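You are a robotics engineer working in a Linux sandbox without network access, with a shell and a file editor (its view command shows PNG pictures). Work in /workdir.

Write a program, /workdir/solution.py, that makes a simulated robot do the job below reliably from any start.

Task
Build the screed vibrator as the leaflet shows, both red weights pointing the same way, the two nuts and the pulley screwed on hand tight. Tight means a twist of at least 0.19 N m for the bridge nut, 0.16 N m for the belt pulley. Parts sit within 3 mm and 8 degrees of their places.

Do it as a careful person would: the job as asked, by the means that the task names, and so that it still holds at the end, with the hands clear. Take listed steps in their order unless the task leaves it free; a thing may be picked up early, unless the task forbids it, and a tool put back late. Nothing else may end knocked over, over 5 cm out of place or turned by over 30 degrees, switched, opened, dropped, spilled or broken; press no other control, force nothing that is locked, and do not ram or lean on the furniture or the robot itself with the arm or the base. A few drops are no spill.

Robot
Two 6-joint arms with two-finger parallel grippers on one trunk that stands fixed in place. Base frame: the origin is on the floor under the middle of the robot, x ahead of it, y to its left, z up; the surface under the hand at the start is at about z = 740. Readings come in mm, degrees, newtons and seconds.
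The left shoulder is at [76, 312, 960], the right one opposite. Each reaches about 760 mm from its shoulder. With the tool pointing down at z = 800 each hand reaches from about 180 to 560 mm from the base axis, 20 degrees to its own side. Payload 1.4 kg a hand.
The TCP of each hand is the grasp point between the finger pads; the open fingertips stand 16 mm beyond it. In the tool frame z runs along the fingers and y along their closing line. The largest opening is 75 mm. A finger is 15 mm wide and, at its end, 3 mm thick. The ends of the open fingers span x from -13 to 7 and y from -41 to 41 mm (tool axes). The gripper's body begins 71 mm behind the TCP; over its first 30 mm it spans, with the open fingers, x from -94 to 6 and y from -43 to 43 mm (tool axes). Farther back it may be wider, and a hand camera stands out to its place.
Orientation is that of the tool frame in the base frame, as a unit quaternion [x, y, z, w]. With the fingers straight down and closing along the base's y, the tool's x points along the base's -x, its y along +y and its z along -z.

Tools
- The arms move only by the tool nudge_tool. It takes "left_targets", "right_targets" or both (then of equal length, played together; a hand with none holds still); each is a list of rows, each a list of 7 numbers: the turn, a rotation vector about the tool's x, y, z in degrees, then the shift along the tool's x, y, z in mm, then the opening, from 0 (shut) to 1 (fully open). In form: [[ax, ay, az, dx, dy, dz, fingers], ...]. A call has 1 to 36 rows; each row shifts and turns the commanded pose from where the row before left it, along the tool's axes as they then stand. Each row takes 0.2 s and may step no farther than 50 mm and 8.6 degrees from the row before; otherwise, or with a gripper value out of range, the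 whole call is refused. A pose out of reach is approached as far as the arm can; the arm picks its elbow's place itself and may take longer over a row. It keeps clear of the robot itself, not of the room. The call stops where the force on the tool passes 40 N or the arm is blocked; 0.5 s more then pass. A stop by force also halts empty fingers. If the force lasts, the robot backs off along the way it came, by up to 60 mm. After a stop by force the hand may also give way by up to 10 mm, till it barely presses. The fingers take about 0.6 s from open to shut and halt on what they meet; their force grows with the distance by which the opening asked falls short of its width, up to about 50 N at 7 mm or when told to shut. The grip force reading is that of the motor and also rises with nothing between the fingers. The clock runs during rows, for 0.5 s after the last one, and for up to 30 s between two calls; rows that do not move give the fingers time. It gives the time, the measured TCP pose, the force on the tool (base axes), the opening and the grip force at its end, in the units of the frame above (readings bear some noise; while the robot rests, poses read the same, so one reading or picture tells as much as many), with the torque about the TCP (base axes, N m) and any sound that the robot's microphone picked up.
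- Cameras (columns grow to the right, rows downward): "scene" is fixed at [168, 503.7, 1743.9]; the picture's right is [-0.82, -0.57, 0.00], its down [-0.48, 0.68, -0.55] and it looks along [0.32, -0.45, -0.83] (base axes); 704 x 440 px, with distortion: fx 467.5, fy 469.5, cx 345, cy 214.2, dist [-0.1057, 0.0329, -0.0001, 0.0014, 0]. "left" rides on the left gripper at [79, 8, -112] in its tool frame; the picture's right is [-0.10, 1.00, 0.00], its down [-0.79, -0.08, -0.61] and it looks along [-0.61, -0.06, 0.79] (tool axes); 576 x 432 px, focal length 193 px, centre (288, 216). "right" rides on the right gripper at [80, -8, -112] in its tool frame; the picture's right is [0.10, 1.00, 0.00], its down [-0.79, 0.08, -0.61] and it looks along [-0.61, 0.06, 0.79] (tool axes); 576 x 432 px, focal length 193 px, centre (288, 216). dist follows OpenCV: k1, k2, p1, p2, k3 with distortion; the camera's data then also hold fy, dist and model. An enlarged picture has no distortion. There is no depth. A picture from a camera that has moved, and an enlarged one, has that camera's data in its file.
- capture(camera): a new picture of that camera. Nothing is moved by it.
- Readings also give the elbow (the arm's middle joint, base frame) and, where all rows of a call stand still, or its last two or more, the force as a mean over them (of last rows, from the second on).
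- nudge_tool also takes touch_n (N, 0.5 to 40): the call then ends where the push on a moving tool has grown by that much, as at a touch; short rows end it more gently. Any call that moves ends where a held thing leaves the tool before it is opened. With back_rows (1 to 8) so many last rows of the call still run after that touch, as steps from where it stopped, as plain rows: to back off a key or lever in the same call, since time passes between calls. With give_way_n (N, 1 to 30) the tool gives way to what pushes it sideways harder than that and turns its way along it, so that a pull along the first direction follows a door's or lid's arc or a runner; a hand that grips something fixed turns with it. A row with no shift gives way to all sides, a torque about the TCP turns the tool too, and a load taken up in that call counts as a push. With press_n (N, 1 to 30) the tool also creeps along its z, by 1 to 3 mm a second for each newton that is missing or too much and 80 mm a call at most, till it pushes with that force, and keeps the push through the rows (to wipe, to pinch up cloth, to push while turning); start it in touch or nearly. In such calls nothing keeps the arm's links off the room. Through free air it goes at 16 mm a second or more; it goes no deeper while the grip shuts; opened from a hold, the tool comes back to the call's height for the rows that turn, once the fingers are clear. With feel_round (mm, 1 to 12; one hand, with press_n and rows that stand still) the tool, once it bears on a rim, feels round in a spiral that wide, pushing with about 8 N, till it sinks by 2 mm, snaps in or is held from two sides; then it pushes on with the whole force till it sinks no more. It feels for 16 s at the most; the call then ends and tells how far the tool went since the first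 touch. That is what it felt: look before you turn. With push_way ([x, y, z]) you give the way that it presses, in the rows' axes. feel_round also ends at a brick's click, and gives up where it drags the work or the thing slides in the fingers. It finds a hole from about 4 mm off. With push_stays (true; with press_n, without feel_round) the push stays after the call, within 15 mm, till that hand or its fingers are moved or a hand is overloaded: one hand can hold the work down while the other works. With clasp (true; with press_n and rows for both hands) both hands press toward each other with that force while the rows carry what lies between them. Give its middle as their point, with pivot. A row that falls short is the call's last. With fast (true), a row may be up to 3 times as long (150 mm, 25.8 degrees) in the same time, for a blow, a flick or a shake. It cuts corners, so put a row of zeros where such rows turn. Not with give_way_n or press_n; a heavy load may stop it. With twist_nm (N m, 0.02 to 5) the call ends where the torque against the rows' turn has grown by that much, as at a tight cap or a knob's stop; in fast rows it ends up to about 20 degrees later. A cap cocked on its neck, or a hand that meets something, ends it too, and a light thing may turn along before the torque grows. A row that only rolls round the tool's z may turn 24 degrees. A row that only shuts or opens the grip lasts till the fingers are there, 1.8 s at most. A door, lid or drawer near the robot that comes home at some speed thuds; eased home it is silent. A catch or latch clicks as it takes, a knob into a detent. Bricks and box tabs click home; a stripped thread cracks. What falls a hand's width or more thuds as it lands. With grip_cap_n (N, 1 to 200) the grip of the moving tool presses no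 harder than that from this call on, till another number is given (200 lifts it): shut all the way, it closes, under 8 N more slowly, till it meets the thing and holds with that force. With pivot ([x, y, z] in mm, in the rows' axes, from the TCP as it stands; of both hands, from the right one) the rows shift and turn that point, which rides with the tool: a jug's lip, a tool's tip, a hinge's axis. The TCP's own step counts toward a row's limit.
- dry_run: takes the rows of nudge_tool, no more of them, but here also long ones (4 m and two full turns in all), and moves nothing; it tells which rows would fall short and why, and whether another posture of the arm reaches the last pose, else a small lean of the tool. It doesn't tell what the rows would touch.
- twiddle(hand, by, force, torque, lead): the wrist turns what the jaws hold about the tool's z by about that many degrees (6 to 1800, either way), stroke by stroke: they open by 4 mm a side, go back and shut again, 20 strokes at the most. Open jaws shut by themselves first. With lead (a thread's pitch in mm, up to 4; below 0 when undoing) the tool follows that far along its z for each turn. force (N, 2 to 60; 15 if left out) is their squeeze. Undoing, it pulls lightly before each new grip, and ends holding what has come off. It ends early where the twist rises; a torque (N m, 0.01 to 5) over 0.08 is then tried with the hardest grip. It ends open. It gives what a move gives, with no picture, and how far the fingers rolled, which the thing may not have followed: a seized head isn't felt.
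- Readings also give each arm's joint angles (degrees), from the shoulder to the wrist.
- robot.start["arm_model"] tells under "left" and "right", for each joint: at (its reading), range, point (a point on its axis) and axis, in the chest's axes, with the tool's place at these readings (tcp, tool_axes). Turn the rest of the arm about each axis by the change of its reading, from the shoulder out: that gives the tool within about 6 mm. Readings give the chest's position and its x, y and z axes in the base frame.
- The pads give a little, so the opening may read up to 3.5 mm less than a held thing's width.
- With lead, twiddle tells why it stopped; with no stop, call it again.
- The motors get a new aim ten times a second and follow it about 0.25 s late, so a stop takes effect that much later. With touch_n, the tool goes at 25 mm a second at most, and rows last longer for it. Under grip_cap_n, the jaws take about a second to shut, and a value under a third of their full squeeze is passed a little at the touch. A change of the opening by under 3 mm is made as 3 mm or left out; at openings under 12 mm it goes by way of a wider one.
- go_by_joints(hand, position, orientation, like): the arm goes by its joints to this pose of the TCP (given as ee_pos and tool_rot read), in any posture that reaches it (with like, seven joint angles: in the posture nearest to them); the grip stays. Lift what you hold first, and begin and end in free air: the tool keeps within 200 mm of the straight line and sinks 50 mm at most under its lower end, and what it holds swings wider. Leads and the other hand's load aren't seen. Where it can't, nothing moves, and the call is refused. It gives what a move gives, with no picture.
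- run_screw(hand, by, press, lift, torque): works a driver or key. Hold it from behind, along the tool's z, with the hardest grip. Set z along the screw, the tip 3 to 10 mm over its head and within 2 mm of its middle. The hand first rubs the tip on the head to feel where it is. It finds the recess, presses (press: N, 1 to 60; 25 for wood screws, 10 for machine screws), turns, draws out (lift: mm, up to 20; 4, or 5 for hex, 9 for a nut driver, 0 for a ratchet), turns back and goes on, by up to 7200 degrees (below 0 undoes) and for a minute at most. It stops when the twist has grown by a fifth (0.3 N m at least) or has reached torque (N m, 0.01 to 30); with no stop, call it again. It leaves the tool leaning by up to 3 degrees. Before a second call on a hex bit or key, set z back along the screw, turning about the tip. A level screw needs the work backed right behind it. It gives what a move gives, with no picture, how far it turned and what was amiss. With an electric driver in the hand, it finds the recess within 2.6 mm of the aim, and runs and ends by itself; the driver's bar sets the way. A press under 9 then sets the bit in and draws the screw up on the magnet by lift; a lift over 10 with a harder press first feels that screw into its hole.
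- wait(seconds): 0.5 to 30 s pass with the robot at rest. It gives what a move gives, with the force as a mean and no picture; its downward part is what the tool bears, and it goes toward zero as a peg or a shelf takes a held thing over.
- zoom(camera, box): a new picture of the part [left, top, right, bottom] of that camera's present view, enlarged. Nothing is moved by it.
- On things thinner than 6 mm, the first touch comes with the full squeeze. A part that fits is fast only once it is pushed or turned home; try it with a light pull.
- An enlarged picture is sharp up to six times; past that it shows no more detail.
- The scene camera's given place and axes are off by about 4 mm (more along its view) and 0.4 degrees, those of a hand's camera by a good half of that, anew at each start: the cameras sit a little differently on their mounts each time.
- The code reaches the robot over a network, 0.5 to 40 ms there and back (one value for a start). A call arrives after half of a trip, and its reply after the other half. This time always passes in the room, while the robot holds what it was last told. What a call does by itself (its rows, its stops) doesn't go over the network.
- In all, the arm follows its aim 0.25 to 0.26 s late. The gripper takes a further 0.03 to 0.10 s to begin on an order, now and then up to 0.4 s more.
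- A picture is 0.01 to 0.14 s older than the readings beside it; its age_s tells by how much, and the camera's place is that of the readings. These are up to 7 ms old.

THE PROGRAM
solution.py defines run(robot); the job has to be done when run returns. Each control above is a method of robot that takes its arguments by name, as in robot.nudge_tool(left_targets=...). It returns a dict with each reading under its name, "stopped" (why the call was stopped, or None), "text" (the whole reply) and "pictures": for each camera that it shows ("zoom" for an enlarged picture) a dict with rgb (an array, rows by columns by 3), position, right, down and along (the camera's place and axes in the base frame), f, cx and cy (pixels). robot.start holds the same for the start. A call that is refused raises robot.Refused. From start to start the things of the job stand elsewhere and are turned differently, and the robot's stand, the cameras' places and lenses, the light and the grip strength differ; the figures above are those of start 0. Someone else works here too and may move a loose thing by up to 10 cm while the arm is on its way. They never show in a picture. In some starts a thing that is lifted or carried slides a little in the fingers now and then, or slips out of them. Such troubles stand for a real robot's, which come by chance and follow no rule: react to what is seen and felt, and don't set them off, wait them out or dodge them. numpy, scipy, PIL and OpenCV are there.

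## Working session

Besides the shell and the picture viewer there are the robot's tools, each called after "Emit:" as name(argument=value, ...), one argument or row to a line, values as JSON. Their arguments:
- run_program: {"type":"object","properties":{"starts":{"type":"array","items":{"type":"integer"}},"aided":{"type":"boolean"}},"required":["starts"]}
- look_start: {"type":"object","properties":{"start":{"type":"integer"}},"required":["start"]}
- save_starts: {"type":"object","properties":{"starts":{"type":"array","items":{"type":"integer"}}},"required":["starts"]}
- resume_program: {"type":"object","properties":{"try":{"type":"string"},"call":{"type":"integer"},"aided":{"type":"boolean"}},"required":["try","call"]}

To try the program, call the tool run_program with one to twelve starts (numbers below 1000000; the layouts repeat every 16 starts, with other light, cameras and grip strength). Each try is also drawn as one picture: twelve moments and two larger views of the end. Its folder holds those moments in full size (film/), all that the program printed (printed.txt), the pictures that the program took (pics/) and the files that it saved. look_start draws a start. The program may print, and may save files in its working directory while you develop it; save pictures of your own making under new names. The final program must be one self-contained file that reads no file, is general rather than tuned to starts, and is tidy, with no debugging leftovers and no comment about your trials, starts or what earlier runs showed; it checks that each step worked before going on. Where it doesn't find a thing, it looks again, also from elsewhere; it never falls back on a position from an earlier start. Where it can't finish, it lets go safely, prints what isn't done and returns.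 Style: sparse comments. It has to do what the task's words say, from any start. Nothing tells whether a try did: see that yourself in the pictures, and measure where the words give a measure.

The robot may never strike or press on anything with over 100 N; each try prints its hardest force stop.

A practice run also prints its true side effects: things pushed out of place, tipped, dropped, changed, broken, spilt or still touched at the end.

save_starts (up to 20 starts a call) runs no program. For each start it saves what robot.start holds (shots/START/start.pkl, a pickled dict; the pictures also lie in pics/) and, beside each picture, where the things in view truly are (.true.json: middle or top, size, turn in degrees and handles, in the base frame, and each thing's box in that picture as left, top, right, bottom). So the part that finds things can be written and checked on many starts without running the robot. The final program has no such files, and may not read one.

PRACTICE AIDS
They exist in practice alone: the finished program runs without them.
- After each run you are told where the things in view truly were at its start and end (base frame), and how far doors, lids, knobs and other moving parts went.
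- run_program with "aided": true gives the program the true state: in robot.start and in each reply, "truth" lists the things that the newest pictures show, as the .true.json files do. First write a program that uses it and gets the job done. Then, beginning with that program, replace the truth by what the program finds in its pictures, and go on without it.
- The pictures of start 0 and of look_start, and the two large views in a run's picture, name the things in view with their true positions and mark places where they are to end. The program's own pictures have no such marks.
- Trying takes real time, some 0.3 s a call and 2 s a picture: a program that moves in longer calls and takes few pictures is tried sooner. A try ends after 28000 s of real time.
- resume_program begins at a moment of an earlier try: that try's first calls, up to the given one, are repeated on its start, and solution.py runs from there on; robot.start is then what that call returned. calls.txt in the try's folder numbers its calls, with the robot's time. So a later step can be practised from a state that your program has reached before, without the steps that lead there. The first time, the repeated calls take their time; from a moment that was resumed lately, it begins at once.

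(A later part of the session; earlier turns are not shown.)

```bash
cd /workdir; ls; ls src dev; wc -l src/*.py; cat build.py; cat src/a_geo.py src/b_shapes.py
```

```text
build.py
dev
mont.py
pics
runs
shots
solution.py
src
start0
v
dev:
cal0.py
calls.py
cam0.py
data.py
dbg.py
e1.py
e2.py
e3.py
e4.py
err1.py
explib.py
fing0.py
fing1.py
fitbase.py
fitparts.py
kin.py
kin0.py
lib.py
m1.py
m2.py
m3.py
m4.py
m5.py
m6.py
off.py
stiff.py
t1.py
t2.py
t3.py
t4.py
t5.py
t6.py
vis.py
x.py

src:
a_geo.py
b_shapes.py
c_vision.py
d_hand.py
e_bench.py
f_survey.py
g_plan.py
h_skills.py
  153 src/a_geo.py
  304 src/b_shapes.py
  141 src/c_vision.py
  164 src/d_hand.py
  229 src/e_bench.py
  163 src/f_survey.py
  128 src/g_plan.py
  107 src/h_skills.py
 1389 total
#!/usr/bin/env python3
"""build.py [main]  : dev build with dev/<main>.py appended;  build.py final : strip #DBG"""
import sys,glob,re,os
os.chdir('/workdir')
src=''.join(open(f).read() for f in sorted(glob.glob('src/*.py')))
mode=sys.argv[1] if len(sys.argv)>1 else 'lib'
open('dev/lib.py','w').write(src+open('dev/dbg.py').read())
if mode=='final':
    src=''.join(l for l in src.splitlines(True) if '#DBG' not in l).rstrip()+'\n'
    open('solution.py','w').write(src)
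elif mode!='lib':
    open('solution.py','w').write(src+open('dev/dbg.py').read()+open(f'dev/{mode}.py').read())
"""Assembles the screed vibrator with two soft arms, guided by their hand cameras.

Poses are 4x4 matrices in mm and degrees. The arms' joint offsets are calibrated on the
fixed base plate, and every fine move is corrected from edge fits of the parts' outlines.
"""
from dataclasses import dataclass
from itertools import permutations, product

import cv2
import numpy as np
from scipy.optimize import least_squares
from scipy.spatial import ConvexHull
from scipy.spatial.transform import Rotation

SIDE = {"left": 1, "right": -1}
NOMINAL_BENCH = 740.0
UP = np.array([0.0, 0.0, 1.0])


class Trouble(Exception):
    """A step did not work out."""


class Slipped(Trouble):
    """The part is no longer held as it was."""


# ---------------------------------------------------------------- frames and kinematics

def cos_sin(angle):
    return np.cos(np.radians(angle)), np.sin(np.radians(angle))


def rx(angle):
    c, s = cos_sin(angle)
    return np.array([[1, 0, 0], [0, c, -s], [0, s, c]])


def ry(angle):
    c, s = cos_sin(angle)
    return np.array([[c, 0, s], [0, 1, 0], [-s, 0, c]])


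def rz(angle):
    c, s = cos_sin(angle)
    return np.array([[c, -s, 0], [s, c, 0], [0, 0, 1]])


def rot(vector):
    return cv2.Rodrigues(np.radians(np.asarray(vector, float)))[0]


def rotvec(T):
    return Rotation.from_matrix(T[:3, :3]).as_rotvec(degrees=True)


def frame(R=None, p=(0, 0, 0)):
    T = np.eye(4)
    if R is not None:
        T[:3, :3] = R
    T[:3, 3] = p
    return T


def shift(x=0.0, y=0.0, z=0.0):
    return frame(p=(x, y, z))


def spin(angle):
    return frame(rz(angle))


def inv(T):
    return frame(T[:3, :3].T, -T[:3, :3].T @ T[:3, 3])


def apply(T, points):
    return np.asarray(points, float) @ T[:3, :3].T + T[:3, 3]


def norm(v):
    return float(np.linalg.norm(v))


def wrap(angle, period=360):
    return (angle + period / 2) % period - period / 2


def bearing_of(v):
    return float(np.degrees(np.arctan2(v[1], v[0])))


def lean_of(T):
    return float(np.degrees(np.arccos(np.clip(T[2, 2], -1, 1))))


def upright(T):
    axis = np.cross(T[:3, 2], UP)
    return frame(rot(axis / max(norm(axis), 1e-9) * lean_of(T)) @ T[:3, :3], T[:3, 3])


def about(point, R):
    return shift(*point) @ frame(R) @ shift(*np.negative(point))


def tool_axes(heading, tilt, roll=0):
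    """Fingers down, then tilted to point along the heading; the camera trails."""
    return rz(heading) @ ry(180 - tilt) @ rz(roll)


def between(A, B, step, turn):
    """Poses from A (left out) to B, at most step and turn apart."""
    D = inv(A) @ B
    v = rotvec(D)
    n = int(max(1, np.ceil(norm(D[:3, 3]) / step), np.ceil(norm(v) / turn)))
    return [A @ frame(rot(v * i / n), D[:3, 3] * i / n) for i in range(1, n + 1)]


UPPER_ARM, FOREARM, WRIST, HAND = 264.0, np.array([-60.0, 0, 245]), 74.0, np.array([44, 0, 166.4])


def shoulder(side):
    return np.array([60.0, 300.0 * side, 960.0])


def forward(side, q):
    pitch = ry(q[1] + q[2] + q[3])
    R = pitch @ rx(q[4]) @ rz(q[5])
    p = (20, 0, 0) + UPPER_ARM * ry(q[1])[:, 2] + ry(q[1] + q[2]) @ FOREARM + WRIST * pitch[:, 2] + R @ HAND
    return frame(rz(q[0]), shoulder(side)) @ frame(R, p)


def inverse(side, T):
    """Joint angles for a tool pose; beyond reach the elbow comes out straight."""
    w = T[:3, 3] - T[:3, :3] @ HAND - shoulder(side)
    swing = bearing_of(w)
    M = rz(-swing) @ T[:3, :3]
    pitch = np.arctan2(M[0, 2], M[2, 2]) % (2 * np.pi)
    r, z = np.hypot(w[0], w[1]) - 20 - WRIST * np.sin(pitch), w[2] - WRIST * np.cos(pitch)
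    fore = norm(FOREARM)
    bend = np.arccos(np.clip((r * r + z * z - UPPER_ARM ** 2 - fore ** 2) / (2 * UPPER_ARM * fore), -1, 1))
    lift = np.arctan2(r, z) - np.arctan2(fore * np.sin(bend), UPPER_ARM + fore * np.cos(bend))
    elbow = bend + np.arctan2(-FOREARM[0], FOREARM[2])
    rest = lift, elbow, pitch - lift - elbow, -np.arcsin(np.clip(M[1, 2], -1, 1)), np.arctan2(M[1, 0], M[1, 1])
    return np.array([swing, *np.degrees(rest)])


def joint_margin(side, q):
    low, high = (-66, -80, 24, -85, -82, -114), (140, 112, 165, 85, 82, 114)
    q = q * (side, 1, 1, 1, 1, 1)
    return float(min((q - low).min(), (high - q).min()))


# ---------------------------------------------------------------- shapes

def arc(radius, start, stop, count):
    return radius * np.column_stack(cos_sin(np.linspace(start, stop, count)))


def hexagon(flats, turn=0):
    return arc(flats / np.sqrt(3), turn, turn + 300, 6)


def rounded(hx, hy, radius):
    corner = arc(radius, 0, 90, 5) + (hx - radius, hy - radius)
    return np.vstack([corner, corner[::-1] * (-1, 1), -corner, corner[::-1] * (1, -1)])


class Outline:
    """A circle (given by its radius) or a convex polygon around the origin."""

    def __init__(self, form):
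        self.radius = float(form) if np.isscalar(form) else None
        self.xy = arc(form, 0, 352.5, 48) if self.radius else np.array(form, float)
        self.sides = np.roll(self.xy, -1, 0) - self.xy
        self.lengths = np.hypot(*self.sides.T)
        self.extent = np.hypot(*self.xy.T).max()
        dense = self.along(self.lengths.sum() / 400)[0]
        angles = np.arctan2(dense[:, 1], dense[:, 0])
        self.polar = np.sort(angles), np.hypot(*dense.T)[np.argsort(angles)]

    def along(self, step):
        ends = np.r_[0, np.cumsum(self.lengths)]
        n = max(12, int(ends[-1] / step))
        if self.radius:
            unit = arc(1, 0, 360 - 360 / n, n)
            return self.radius * unit, unit[:, ::-1] * (-1, 1)
        t = (np.arange(n) + 0.5) / n * ends[-1]
        i = np.searchsorted(ends, t) - 1
        way = self.sides[i] / self.lengths[i, None]
        return self.xy[i] + way * (t - ends[i])[:, None], way

    def depth(self, x, y):
        return (self.radius or np.interp(np.arctan2(y, x), *self.polar)) - np.hypot(x, y)


class Solid:
    """Upright prism. Edges to fit: t(op), b(ottom), s(ides), and the bore's top (i) and bottom (j)."""

    def __init__(self, form, z0, z1, bore=None, at=(0, 0), edges="tbsij", step=1.5):
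        self.outer, self.bore = Outline(form), None if bore is None else Outline(bore)
        self.z0, self.z1, self.at, self.edges, self.step = z0, z1, np.array(at, float), edges, step
        points, ways = [np.zeros((0, 3))], [np.zeros((0, 3))]
        for key, outline, z in (("t", self.outer, z1), ("b", self.outer, z0), ("i", self.bore, z1), ("j", self.bore, z0)):
            if key in edges and outline:
                p, d = outline.along(step)
                points.append(np.c_[p + self.at, np.full(len(p), z)])
                ways.append(np.c_[d, np.zeros(len(p))])
        self.points, self.ways = np.vstack(points), np.vstack(ways)
        rim = self.outer.along(9)[0] + self.at
        self.surface = np.vstack([np.c_[rim, np.full(len(rim), z)] for z in np.linspace(z0, z1, int((z1 - z0) / 15) + 2)])

    def samples(self, eye):
        if "s" not in self.edges:
            return self.points, self.ways
        e, xy = eye[:2] - self.at, self.outer.xy
        if self.outer.radius:
            half = np.degrees(np.arccos(min(1, self.outer.radius / max(norm(e), 1e-6))))
            xy = arc(self.outer.radius, bearing_of(e) - half, bearing_of(e) + half, 2)
        elif len(xy) != 6:
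            seen = np.arctan2((xy - e) @ (-e[1], e[0]), (e - xy) @ e)
            xy = xy[[seen.argmin(), seen.argmax()]]
        n = max(2, int((self.z1 - self.z0) / self.step))
        z = self.z0 + (np.arange(n) + 0.5) / n * (self.z1 - self.z0)
        sides = np.c_[np.repeat(xy + self.at, n, 0), np.tile(z, len(xy))]
        return np.vstack([self.points, sides]), np.vstack([self.ways, np.tile(UP, (len(sides), 1))])

    def hides(self, points, eye):
        ray = eye - points
        rise = np.where(abs(ray[:, 2]) < 1e-6, 1e-6, ray[:, 2])
        ta, tb = (self.z0 + 0.15 - points[:, 2]) / rise, (self.z1 - 0.15 - points[:, 2]) / rise
        p, run = points[:, :2] - self.at, (ray[:, :2] ** 2).sum(1) + 1e-9
        middle = -(p * ray[:, :2]).sum(1) / run
        miss = ((p + middle[:, None] * ray[:, :2]) ** 2).sum(1)
        half = np.sqrt(np.maximum(0, self.outer.extent ** 2 - miss) / run)
        t0 = np.maximum(np.clip(np.minimum(ta, tb), 0, 1), middle - half)
        t1 = np.minimum(np.clip(np.maximum(ta, tb), 0, 1), middle + half)
        k, hidden = np.flatnonzero(t1 > t0), np.zeros(len(points), bool)
        if len(k):
            t = t0[k, None] + (t1 - t0)[k, None] * np.linspace(0, 1, 9)
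            x, y = p[k, :1] + t * ray[k, :1], p[k, 1:] + t * ray[k, 1:2]
            inside = self.outer.depth(x, y) > 0.25
            if self.bore:
                inside &= self.bore.depth(x, y) < -0.25
            hidden[k] = inside.any(1)
        return hidden


class Moved:
    """A solid in another pose."""

    def __init__(self, body, pose):
        self.body, self.pose, self.surface = body, pose, apply(pose, body.surface)

    def samples(self, eye):
        points, ways = self.body.samples(apply(inv(self.pose), eye))
        return apply(self.pose, points), ways @ self.pose[:3, :3].T

    def hides(self, points, eye):
        return self.body.hides(apply(inv(self.pose), points), apply(inv(self.pose), eye))


class Wire:
    """A polyline of edges that hides nothing."""

    def __init__(self, corners, step=1.2):
        corners = np.array(corners, float)
        sides = np.diff(corners, axis=0)
        lengths = np.linalg.norm(sides, axis=1)
        counts = np.maximum(4, lengths / step).astype(int)
        self.points = np.vstack([a + d * (np.arange(n)[:, None] + 0.5) / n for a, d, n in zip(corners, sides, counts)])
        self.ways = np.repeat(sides / lengths[:, None], counts, 0)

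    def samples(self, eye):
        return self.points, self.ways

    def hides(self, points, eye):
        return np.zeros(len(points), bool)


class Hull:
    """A convex body that only hides."""

    def __init__(self, corners):
        self.surface = np.array(corners, float)
        self.planes = np.unique(ConvexHull(corners).equations.round(6), axis=0)

    def hides(self, points, eye):
        a = points @ self.planes[:, :3].T + self.planes[:, 3]
        b = self.planes[:, :3] @ eye + self.planes[:, 3]
        t = a / np.where(a == b, 1e-9, a - b)
        enter = np.where((a > 0) & (b <= 0), t, 0).max(1)
        leave = np.where((a <= 0) & (b > 0), t, 1).min(1)
        return (enter < leave) & ~((a > 0) & (b > 0)).any(1)


def box(hx, hy, z0, z1, radius=0.0, at=(0, 0)):
    """An obstacle with rounded upright edges: pose, half sizes, radius."""
    return shift(*at, (z0 + z1) / 2), (hx, hy, (z1 - z0) / 2), radius


def drum(radius, z0, z1, at=(0, 0)):
    return box(radius, radius, z0, z1, radius, at)


@dataclass(eq=False)
class Kind:
    name: str
    shape: list
    boxes: list
    height: float
    period: int = 0          # turn that maps it onto itself; 0 if round
    width: float = 0.0       # between the fingers
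    tip: float = 3.0         # height of the fingertips on it
    grip_at: tuple = (0, 0)
    grip_turns: tuple = ()   # headings of the hand, in its axes; any if empty
    tilts: tuple = (8, 15, 22, 29, 36, 42, 48)
    middle: tuple = (0, 0)

    def __post_init__(self):
        self.surface = np.vstack([body.surface for body in self.shape])
        self.radius = np.hypot(*(self.surface[:, :2] - self.middle).T).max()


POST_Y, STUD_TOP, BRIDGE_LEVEL, SEAT_FLOOR = 72.0, 118.7, 89.8, 18.8
POSTS = [(0, -POST_Y), (0, POST_Y)]


def base_shape():
    shape = [Solid(rounded(50, 100, 8.6), 0, 11.7, edges="tb", step=4),
             Solid(26.9, 11.7, 24.7, bore=20.35, edges="tbi", step=3),
             Solid(20.35, 11.7, SEAT_FLOOR, bore=10.9, edges="ti", step=3)]
    shape += [Solid(12.1, 11.7, 12.7, at=at, edges="t", step=3) for at in product((-35, 35), (-82, 82))]
    for at in POSTS:
        shape += [Solid(12.9, 17.7, BRIDGE_LEVEL, at=at, edges="ts", step=3),
                  Solid(15.9, 11.7, 12.7, at=at, edges="b", step=4),
                  Solid(7.9, BRIDGE_LEVEL, STUD_TOP - 1.5, at=at, edges="bs", step=2),
                  Solid(6.4, STUD_TOP - 1.5, STUD_TOP, at=at, edges="t", step=2)]
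    return shape


def bridge_shape():
    corner = arc(12, 0, 90, 4) + (4, 4)
    arm = np.vstack([corner, [(-54, 16), (-54, -16)], corner[::-1] * (1, -1)])
    shape = [Solid(26.87, 0, 14, bore=12.85, edges="ti", step=2),
             *(Solid(arm * s, 0, 14, bore=8.47, at=(POST_Y * s, 0), edges="ti", step=2) for s in (-1, 1))]
    for body, other in permutations(shape, 2):
        outside = other.outer.depth(*(body.points[:, :2] - other.at).T) < 0
        body.points, body.ways = body.points[outside], body.ways[outside]
    return shape


WEIGHT_OUTLINE = np.vstack([[(24, -11.8)], arc(18.07, 30, 150, 7), [(-24, -11.8)], arc(52, 242.5, 297.5, 9)])
SIXTHS = tuple(range(0, 360, 60))

BASE = Kind("base", base_shape(),
            [box(50, 100, 0, 13, 8), drum(27, 0, 24.7), *(drum(7, 0, 22, at) for at in product((-35, 35), (-82, 82))),
             *(drum(13, 0, BRIDGE_LEVEL, at) for at in POSTS), *(drum(8, 0, STUD_TOP, at) for at in POSTS)], 11.7, 180)
BEARING = Kind("bearing",
               [Solid(20, 0, 11.15, bore=8.7, edges="t", step=2), Solid(18.86, 11.15, 12, bore=9.3, edges="t", step=2),
                Solid(16.75, 11.9, 12, bore=12.03, edges="ti"), Solid(11.5, 11.15, 12, bore=9.28, edges="i")],
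               [drum(20, 0, 12)], 12, width=40, tip=5)
SHAFT = Kind("shaft",
             [Solid(8.35, 0, 12, edges=""), Solid(15, 12, 17.2, edges="t"), Solid(14.3, 17.2, 17.9, edges=""),
              Solid(hexagon(19.1), 17.9, 69.1, edges="tbs"), Solid(8.35, 69.1, 89.8, edges="tbs"),
              Solid(5.9, 90.8, 100.5, edges="s"), Solid(4.42, 100.5, 102, edges="t")],
             [drum(15, 0, 18), drum(11, 0, 69), drum(8.5, 0, 102)], 102, 60, width=19.1, tip=52, grip_turns=SIXTHS,
             tilts=(8, 15, 22, 29, 36, 44, 52, 60))
LAID_DOWN = frame(ry(95), (0, 0, 11.5)) @ shift(z=-58)
LYING_SHAFT = Kind("shaft",
                   [Moved(body, LAID_DOWN) for body in
                    (Solid(8.35, 0.8, 12, edges="bs"), Solid(15, 12, 17.2, edges="tbs"), Solid(10.7, 17.9, 69.1, edges="s"),
                     Solid(8.35, 69.1, 89.8, edges="ts"), Solid(5.9, 90.8, 101, edges="ts"))],
                   [(LAID_DOWN @ T, half, radius) for T, half, radius in SHAFT.boxes], 30, 360,
                   width=20.5, grip_turns=(0, 180), tilts=(-32, -26, 8, 22, 36, 42), middle=(-7, 0))
WEIGHT = Kind("weight", [Solid(WEIGHT_OUTLINE, 0, 18, bore=hexagon(19.67))],
              [box(24, 21, 0, 18, 4, (0, -31)), drum(18.1, 0, 18)], 18, 360,
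              width=48, tip=4, grip_at=(0, -24), grip_turns=(90, 270), middle=(0, -17))
SPACER = Kind("spacer", [Solid(16, 0.56, 12.35, bore=11.6, edges="tb"), Solid(15.37, 12.35, 13, bore=12.15, edges="ti")],
              [drum(16, 0, 13)], 13, width=32)
BRIDGE = Kind("bridge", bridge_shape(), [box(88, 16, 0, 14, 12), drum(27, 0, 14)], 14, 180,
              width=53.8, grip_turns=tuple(a + b for a in (0, 180) for b in (0, -12, 12, -24, 24)))
NUT = Kind("nut", [Solid(hexagon(24), 0, 13, bore=8.23, edges="ti", step=1)], [drum(13.5, 0, 13)], 13, 60,
           width=24, grip_turns=SIXTHS)
PULLEY = Kind("pulley",
              [Solid(28, 0.4, 4.4, edges="tbs"), Solid(18, 4.4, 15.4, edges=""), Solid(28, 15.4, 19.4, bore=22, edges="bs"),
               Solid(27.5, 19.4, 20, bore=22, edges="ti"), Solid(22, 16, 17, edges=""), Solid(11, 17, 20, bore=6.34, edges="ti")],
              [drum(28, 0, 20)], 20, width=56, tip=2)
BLOCK = Kind("block", [Solid(rounded(40, 40, 4.3), 0, 30, bore=9, edges="tbi", step=2.5)], [box(40, 40, 0, 30)], 30, 90)
PARTS_LIST = {"bearing": 2, "shaft": 1, "weight": 2, "spacer": 1, "bridge": 1, "nut": 2, "pulley": 1}


# ---------------------------------------------------------------- the gripper

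FULL_OPENING = 75.0
FINGER_LEVELS = (15.0, -13.0, -37.0, -47.0, -63.0)
FINGER_BACK = (-7.5, -40.0, -68.0, -94.0, -94.0)
FINGER_THICKNESS = (3.0, 7.6, 17.5, 24.0, 34.0)
FINGER_FRONT = 6.2


def finger_edges(opening):
    corners = np.array([(5.8, 17.2, -36), (5.8, 7.56, -12.7), (5.9, 2.7, 14.6), (5.9, 0, 14.6), (-7.4, 0, 14.6), (-38.1, 0, -29)])
    return [Wire((corners + (0, opening / 2 + 0.1, 0)) * (1, s, 1)) for s in (-1, 1)]


def gripper_hulls(opening):
    sections = [np.array(list(product((back - 1, FINGER_FRONT + 0.5), (opening / 2, opening / 2 + thick + 1), [z + 0.3])))
                for z, back, thick in zip(FINGER_LEVELS, FINGER_BACK, FINGER_THICKNESS)]
    hulls = [Hull(np.vstack([sections[i], sections[j]]) * (1, s, 1)) for i, j in ((0, 1), (1, 4)) for s in (-1, 1)]
    return hulls + [Hull(list(product((-94, 10), (-46, 46), (-62, -104)))), Hull(list(product((-76, -10), (-32, 32), (-104, -240))))]


def shell(xs, ys, zs, step):
    axes = [np.linspace(a, b, int(abs(b - a) / step) + 2) for a, b in (xs, ys, zs)]
    grid = np.array(list(product(*axes)))
    return grid[((grid == grid.min(0)) | (grid == grid.max(0))).any(1)]


def finger_cloud():
    slices = []
    for z in (15, 11, 7, 2, -4, -11, -19, -28, -37, -47, -55):
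        back, thick = (np.interp(-z, np.negative(FINGER_LEVELS), v) for v in (FINGER_BACK, FINGER_THICKNESS))
        slices.append(np.c_[np.unique(shell((back, FINGER_FRONT), (0, thick), (0, 0), 7 if z > 0 else 12)[:, :2], axis=0)])
        slices[-1] = np.c_[slices[-1], np.full(len(slices[-1]), z)]
    return np.vstack(slices)


FINGER_CLOUD = finger_cloud()
BODY_CLOUD = np.vstack([shell((-94, 8), (-43, 43), (-64, -101), 13), shell((-76, -12), (-32, 32), (-110, -250), 33),
                        shell((0, 70), (-8, 8), (-118, -134), 17), shell((72, 100), (-22, 22), (-106, -138), 15)])


def gripper_cloud(opening):
    finger = FINGER_CLOUD + (0, opening / 2, 0)
    return np.vstack([finger, finger * (1, -1, 1), BODY_CLOUD])


class Obstacles:
    def __init__(self, boxes, floor):
        poses, halves, radii = zip(*boxes)
        self.into, self.floor = np.array([inv(T) for T in poses]), floor
        self.half, self.radius = np.array(halves, float)[:, None], np.array(radii, float)[:, None]

    def gaps(self, points, pick=slice(None)):
        into, radius = self.into[pick], self.radius[pick]
        d = abs(points @ into[:, :3, :3].transpose(0, 2, 1) + into[:, None, :3, 3]) - self.half[pick]
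        x, y = d[..., 0] + radius, d[..., 1] + radius
        flat = np.hypot(np.maximum(x, 0), np.maximum(y, 0)) + np.minimum(np.maximum(x, y), 0) - radius
        return np.hypot(np.maximum(flat, 0), np.maximum(d[..., 2], 0)) + np.minimum(np.maximum(flat, d[..., 2]), 0)

    def clearance(self, points, enough=40.0):
        middle = (points.min(0) + points.max(0)) / 2
        near = self.gaps(middle[None])[:, 0] < np.linalg.norm(points - middle, axis=1).max() + enough
        return float(self.gaps(points, near).min(initial=enough))
```

```bash
cd /workdir; cat src/c_vision.py src/d_hand.py
```

```text
# ---------------------------------------------------------------- edge fitting

@dataclass
class Fit:
    pose: np.ndarray     # in the camera's frame
    quality: float       # share of the expected edges that are there
    seen: float = 0.0    # share of the unobstructed edges that are in view


def hidden_by(shape, points, eye):
    return np.any([body.hides(points, eye) for body in shape], 0)


def disc(radius, cell, levels=(0,)):
    axis = np.arange(-int(radius / cell), int(radius / cell) + 1) * cell
    grid = np.stack(np.meshgrid(axis, axis, levels), -1).reshape(-1, 3)
    return grid[np.hypot(grid[:, 0], grid[:, 1]) <= radius + cell / 2]


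class View:
    """A picture; poses of things are in the camera's frame."""

    def __init__(self, picture):
        self.rgb, self.f = picture["rgb"], picture["f"]
        self.centre = np.array([picture["cx"], picture["cy"]]) - 0.5
        self.size = np.array(self.rgb.shape[1::-1])
        axes = np.array([picture["right"], picture["down"], picture["along"]], float).T
        self.told = frame(Rotation.from_matrix(axes).as_matrix(), picture["position"])
        self.image = cv2.GaussianBlur(np.sqrt(self.rgb.astype(np.float32) + 8) * 16, (0, 0), 0.8)
        self.blockers, self.joints, self.hand = [], None, None

    def pixels(self, X):
        return self.f * X[..., :2] / np.maximum(X[..., 2:], 1e-3) + self.centre

    def covers(self, X):
        uv = self.pixels(X)
        return (X[..., 2] > 20) & ((uv > 3) & (uv < self.size - 4)).all(-1)

    def shows(self, X, others=()):
        keep = self.covers(X)
        for shape, T in (*others, *self.blockers):
            keep[keep] = ~hidden_by(shape, apply(inv(T), X[keep]), inv(T)[:3, 3])
        return keep

    def sample(self, uv, image=None):
        uv = uv.astype(np.float32)
        return cv2.remap(self.image if image is None else image, uv[..., 0], uv[..., 1],
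                         cv2.INTER_LINEAR, borderMode=cv2.BORDER_REPLICATE)

    def silhouette(self, things, grow=0):
        mask = np.zeros(self.rgb.shape[:2], np.uint8)
        for shape, T in things:
            for X in (apply(T, body.surface) for body in shape):
                if X[:, 2].min() > 10:
                    cv2.fillConvexPoly(mask, cv2.convexHull(self.pixels(X).round().astype(np.int32)), 1)
        return cv2.dilate(mask, np.ones((2 * grow + 1,) * 2)) > 0

    def edges(self, shape, T, others=()):
        """Visible edge points and directions of a shape, and the share of them that nothing else hides."""
        eye = inv(T)[:3, 3]
        points, ways = (np.vstack(a) for a in zip(*(body.samples(eye) for body in shape)))
        sight = (eye - points) / np.linalg.norm(eye - points, axis=1)[:, None]
        own = ~hidden_by(shape, points, eye) & (abs((sight * ways).sum(1)) < 0.98)
        keep = self.shows(apply(T, points[own]), others)
        return points[own][keep], ways[own][keep], keep.sum() / max(1, own.sum())

    def match(self, uv, normals, sigma):
        """Offset along each normal to the likeliest edge, and its weight."""
        reach = int(2.5 * sigma + 2)
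        k = np.arange(-reach, reach + 0.1, 0.5)
        line, along = uv[:, None] + k[:, None] * normals[:, None], normals[:, None, ::-1] * (1, -1)
        profile = sum(self.sample(line + o * along) for o in (-1.5, 0, 1.5)) / 3
        slope = np.linalg.norm(profile[:, 2:] - profile[:, :-2], axis=2)
        a, b, c = slope[:, :-2], slope[:, 1:-1], slope[:, 2:]
        peak = (b >= a) & (b > c)
        at = np.where(peak, k[2:-2] + 0.25 * (a - c) / np.minimum(a - 2 * b + c, -1e-6), 0)
        weight = peak * b * b / (b * b + 100) * np.exp(-0.5 * (at / sigma) ** 2)
        best = np.arange(len(uv)), weight.argmax(1)
        return at[best], weight[best]

    def refine(self, shape, T, spread, sigmas=(5, 4, 3, 2, 1.5, 1, 1), others=(), prior=None):
        """Fits a pose to the edges; spread is its prior's sigmas (turns, shifts) in the shape's axes."""
        prior, stiffness = T if prior is None else prior, np.diag(1 / np.square(np.array(spread, float)))
        for sigma in sigmas:
            points, ways, seen = self.edges(shape, T, others)
            if len(points) < 12:
                return Fit(T, 0.0)
            X = apply(T, points)
            uv = self.pixels(X)
            normals = (self.pixels(X + 0.2 * ways @ T[:3, :3].T) - uv)[:, ::-1] * (1, -1)
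            normals /= np.linalg.norm(normals, axis=1)[:, None] + 1e-9
            offset, weight = self.match(uv, normals, sigma)
            pull = np.c_[normals, -(normals * X[:, :2]).sum(1) / X[:, 2]] * self.f / X[:, 2:] @ T[:3, :3]
            J, E, x = np.c_[np.radians(np.cross(points, pull)), pull], inv(T) @ prior, np.zeros(6)
            back = stiffness @ np.r_[rotvec(E), E[:3, 3]]
            for _ in range(4):
                w = weight / (1 + ((offset - J @ x) / (0.5 * sigma)) ** 2) / (1 + sigma) ** 2
                x = np.linalg.solve(J.T @ (J * w[:, None]) + stiffness, J.T @ (w * offset) + back)
            T = T @ frame(rot(x[:3]), x[3:])
        return Fit(T, float(np.mean(np.minimum(1, 2 * weight) * (abs(offset - J @ x) < 1))), seen)

    def directions(self, coarse):
        """Edge directions at a coarser scale, as complex numbers with the doubled angle."""
        small = cv2.resize(self.image, None, fx=1 / coarse, fy=1 / coarse, interpolation=cv2.INTER_AREA)
        gx, gy = (cv2.Sobel(small, cv2.CV_32F, *d, scale=0.125) for d in ((1, 0), (0, 1)))
        xx, yy, xy = (gx * gx).sum(2), (gy * gy).sum(2), (gx * gy).sum(2)
        doubled = cv2.GaussianBlur(np.dstack([yy - xx, -2 * xy]) / (xx + yy + 150)[..., None], (0, 0), 0.8)
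        return np.pad(doubled[..., 0] + 1j * doubled[..., 1], 1)

    def scan(self, shape, poses, moves, coarse, others=(), count=3):
        """Tries each of the poses at each of the shifts; gives the best ones."""
        directions, moves, found = self.directions(coarse), np.asarray(moves, np.float32), []
        for T in poses:
            points, ways, _ = self.edges(shape, T, others)
            if len(points) < 12:
                continue
            pick = np.linspace(0, len(points) - 1, min(len(points), 100)).astype(int)
            X = apply(T, points[pick]).astype(np.float32)
            along = (self.pixels(X + 0.2 * ways[pick] @ T[:3, :3].T) - self.pixels(X)) @ (1, 1j)
            scale = np.float32(self.f / coarse) / np.maximum(X[:, 2] + moves[:, 2:], 1)
            u, v = (np.clip((X[:, k] + moves[:, k:k + 1]) * scale + np.float32((self.centre[k] + 0.5) / coarse + 1),
                            0, directions.shape[1 - k] - 1).astype(np.int32) for k in (0, 1))
            score = (directions[v, u] @ np.exp(-2j * np.angle(along)).astype(np.complex64)).real / len(X)
            for _ in range(min(len(moves), count if len(poses) < 4 else 1)):
                best = score.argmax()
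                found.append((float(score[best]), shift(*moves[best]) @ T))
                score[np.linalg.norm(moves - moves[best], axis=1) < 4 * coarse * X[:, 2].mean() / self.f] = -1
        return [T for _, T in sorted(found, key=lambda hit: -hit[0])[:count]]

    def find(self, shape, poses, moves, cell, spread, others=(), count=3):
        """The best fit among the poses and shifts, which lie about a cell apart."""
        coarse = max(1.0, cell * self.f / apply(poses[0], np.vstack([body.surface for body in shape]))[:, 2].mean())
        sigmas = (*np.geomspace(np.clip(1.5 * coarse, 3, 9), 1, 7), 1)
        fits = [self.refine(shape, T, spread, sigmas, others) for T in self.scan(shape, poses, moves, coarse, others, count)]
        return max(fits, key=lambda fit: fit.quality, default=Fit(poses[0], 0.0))

    def locate(self, kind, guess, radius, spread, turns=(0,), lifts=(0,), cell=0.7, others=(), count=3):
        """Finds a thing that stands about like guess, within radius and at one of the turns and lifts."""
        middle = shift(*kind.middle)
        poses = [guess @ middle @ spin(turn) @ inv(middle) for turn in turns]
        return self.find(kind.shape, poses, disc(radius, cell, lifts) @ guess[:3, :3].T, cell, spread, others, count)
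# ---------------------------------------------------------------- one arm

STIFFNESS = np.array([80, 80, 80, 10, 10, 10]) * 1000 * np.radians(1) ** 2    # N mm per square degree


class Hand:
    """An arm with its gripper and camera. Poses are true ones unless they are called readings."""

    def __init__(self, robot, name):
        self.robot, self.name, self.side = robot, name, SIDE[name]
        self.note(robot.start)
        self.command, self.jaws = self.reading, FULL_OPENING
        self.mount = inv(self.reading) @ View(robot.start["pictures"][name]).told
        self.eye, self.flange, self.offsets = self.mount, np.eye(4), np.zeros(6)
        self.fix = np.eye(4)      # what the last picture of the base adds to the model
        self.held = None
        self.parked = False

    def note(self, reply):
        n = self.name
        if n + "_ee_pos" in reply:
            self.reading = frame(Rotation.from_quat(reply[n + "_tool_rot"]).as_matrix(), reply[n + "_ee_pos"])
            self.opening = reply[n + "_opening"]
            self.force, self.torque = np.array(reply[n + "_ft_force"]), np.array(reply[n + "_torque"])

    def model(self, joints):
        return forward(self.side, joints + self.offsets) @ self.flange

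    def pose(self):
        return self.fix @ self.model(inverse(self.side, self.reading))

    def joints_for(self, T):
        return inverse(self.side, inv(self.fix) @ T @ inv(self.flange)) - self.offsets

    def reading_for(self, T):
        return forward(self.side, self.joints_for(T))

    def margin(self, T):
        return joint_margin(self.side, self.joints_for(T))

    def rows(self, readings):
        """Rows at the controller's resolution; the command follows them."""
        rows = []
        for target in readings:
            D = inv(self.command) @ target
            turn, step = rotvec(D).round(2), D[:3, 3].round(1)
            self.command = self.command @ frame(rot(turn), step)
            rows.append([float(v) for v in (*turn, *step, self.jaws / FULL_OPENING)])
        return rows

    def play(self, readings, **options):
        """Commands these readings row by row; tells why the arm stopped early, if it did."""
        self.parked = False
        for i in range(0, len(readings), 36):
            self.reply = self.robot.nudge_tool(**{self.name + "_targets": self.rows(readings[i:i + 36])}, **options)
            self.note(self.reply)
            stopped = self.reply["stopped"] or ("out of reach" if "out of reach" in self.reply["text"] else None)
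            if stopped:
                self.command = self.reading
                log("stopped", self.name, stopped)  #DBG
                if self.held and "left the tool" in stopped:
                    raise Slipped(f"the {self.held.kind.name} slipped out")
                return stopped
        return None

    def drive(self, postures, **options):
        return self.play([forward(self.side, q) for q in postures], **options)

    def jacobian(self, point):
        """How a point of the tool moves per degree of each joint."""
        q = inverse(self.side, self.reading)
        return np.array([apply(self.fix @ self.model(q + e), point) - apply(self.fix @ self.model(q - e), point)
                         for e in np.eye(6) / 2]).T

    def lean(self, point, force):
        """What to add to the joints' command for a point of the tool to push with this force."""
        return self.jacobian(point).T @ force / STIFFNESS

    def slide(self, move, step=12.0, rest=0, **options):
        """Moves by a displacement given in the room's axes, keeping the command's lead."""
        here = self.pose()
        lead = self.reading @ inv(self.command)
        path = [inv(lead) @ self.reading_for(T) for T in between(here, move @ here, step, 6)]
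        return self.play(path + path[-1:] * rest, **options)

    def error(self, goal, point=(0, 0, 0)):
        """How far a point of the tool and the tool's axes are from where the goal has them."""
        here = self.pose()
        return apply(goal, point) - apply(here, point), rotvec(goal @ inv(here))

    def corrected(self, move):
        """The command that displaces the tool so, if the joints keep their lag."""
        return self.command @ inv(self.reading) @ self.reading_for(move @ self.pose())

    def swoop(self, end, rise):
        """Comes down to a command always by the same path, which makes the joints' lag repeat."""
        aside = rz(inverse(self.side, end)[0])[:, 1] * 5
        corners = [self.command, shift(*(rise * UP + aside)) @ end, shift(z=rise / 2) @ end, end]
        return self.play([T for A, B, step in zip(corners, corners[1:], (14, 5, 4)) for T in between(A, B, step, 4)])

    def settle(self, goal, within=1.0, tries=5, step=12.0):
        for _ in range(tries):
            miss, turn = self.error(goal)
            if norm(miss) < within and norm(turn) < within:
                return True
            if self.slide(goal @ inv(self.pose()), step):
                return False
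        return norm(self.error(goal)[0]) < 2 * within

    def swing(self, waypoints, rest=2):
        """Goes through joint waypoints."""
        path, q = [], inverse(self.side, self.command)
        for target in waypoints:
            for n in range(1, 400):
                leg = [forward(self.side, q + (target - q) * i / n) for i in range(n + 1)]
                steps = [inv(A) @ B for A, B in zip(leg, leg[1:])]
                if all(norm(D[:3, 3]) < 36 and np.trace(D[:3, :3]) > 1 + 2 * cos_sin(7.5)[0] for D in steps):
                    break
            path, q = path + leg[1:], target
        return self.play(path + path[-1:] * rest)

    def set_jaws(self, width, **options):
        self.jaws = float(np.clip(width, 0, FULL_OPENING))
        self.play([self.command] * 2, **options)

    def view_of(self, picture):
        view = View(picture)
        view.hand, view.joints = self, inverse(self.side, view.told @ inv(self.mount))
        view.blockers = [(gripper_hulls(self.opening), inv(self.eye))]
        if self.held:
            view.blockers.append((self.held.kind.shape, inv(self.eye) @ self.held.in_hand))
        return view

    def zoom(self, left, top, width):
        width = int(np.clip(width, 96, 576)) // 4 * 4
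        left, top = int(np.clip(left, 0, 576 - width)), int(np.clip(top, 0, 432 - width * 3 // 4))
        reply = self.robot.zoom(camera=self.name, box=[left, top, left + width, top + width * 3 // 4])
        self.note(reply)
        return self.view_of(reply["pictures"]["zoom"])

    def look(self, point, radius):
        """A picture enlarged around a ball in the room."""
        X = apply(inv(self.pose() @ self.eye), point)
        u, v = (288, 216) + 193.4 * X[:2] / max(X[2], 20)
        width = np.clip(2.7 * 193.4 * radius * norm(X) / max(X[2], 20) ** 2, 96, 576)
        return self.zoom(u - width / 2, v - width * 3 / 8, width)

    def camera(self, view):
        return self.fix @ self.model(view.joints) @ self.eye

    def find_fingers(self):
        """Places the camera relative to the fingertips."""
        view, start = self.zoom(180, 135, 216), inv(self.mount)
        view.blockers = []
        nudges = [np.zeros(3), *(3.5 * s * axis for axis in np.eye(3) for s in (-1, 1))]
        fit = max((view.refine(finger_edges(self.opening), start @ shift(*d), (0.1, 0.1, 0.1, 4, 4, 4),
                               (8, 6, 4, 3, 2, 1.5, 1, 1), prior=start) for d in nudges), key=lambda f: f.quality)
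        log("fingers", self.name, fit.quality, (self.mount @ fit.pose)[:3, 3])  #DBG
        keep("fingers", view, finger_edges(self.opening), fit.pose)  #DBG
        if fit.quality > 0.5:
            self.eye = inv(fit.pose)
        return fit.quality > 0.5
```

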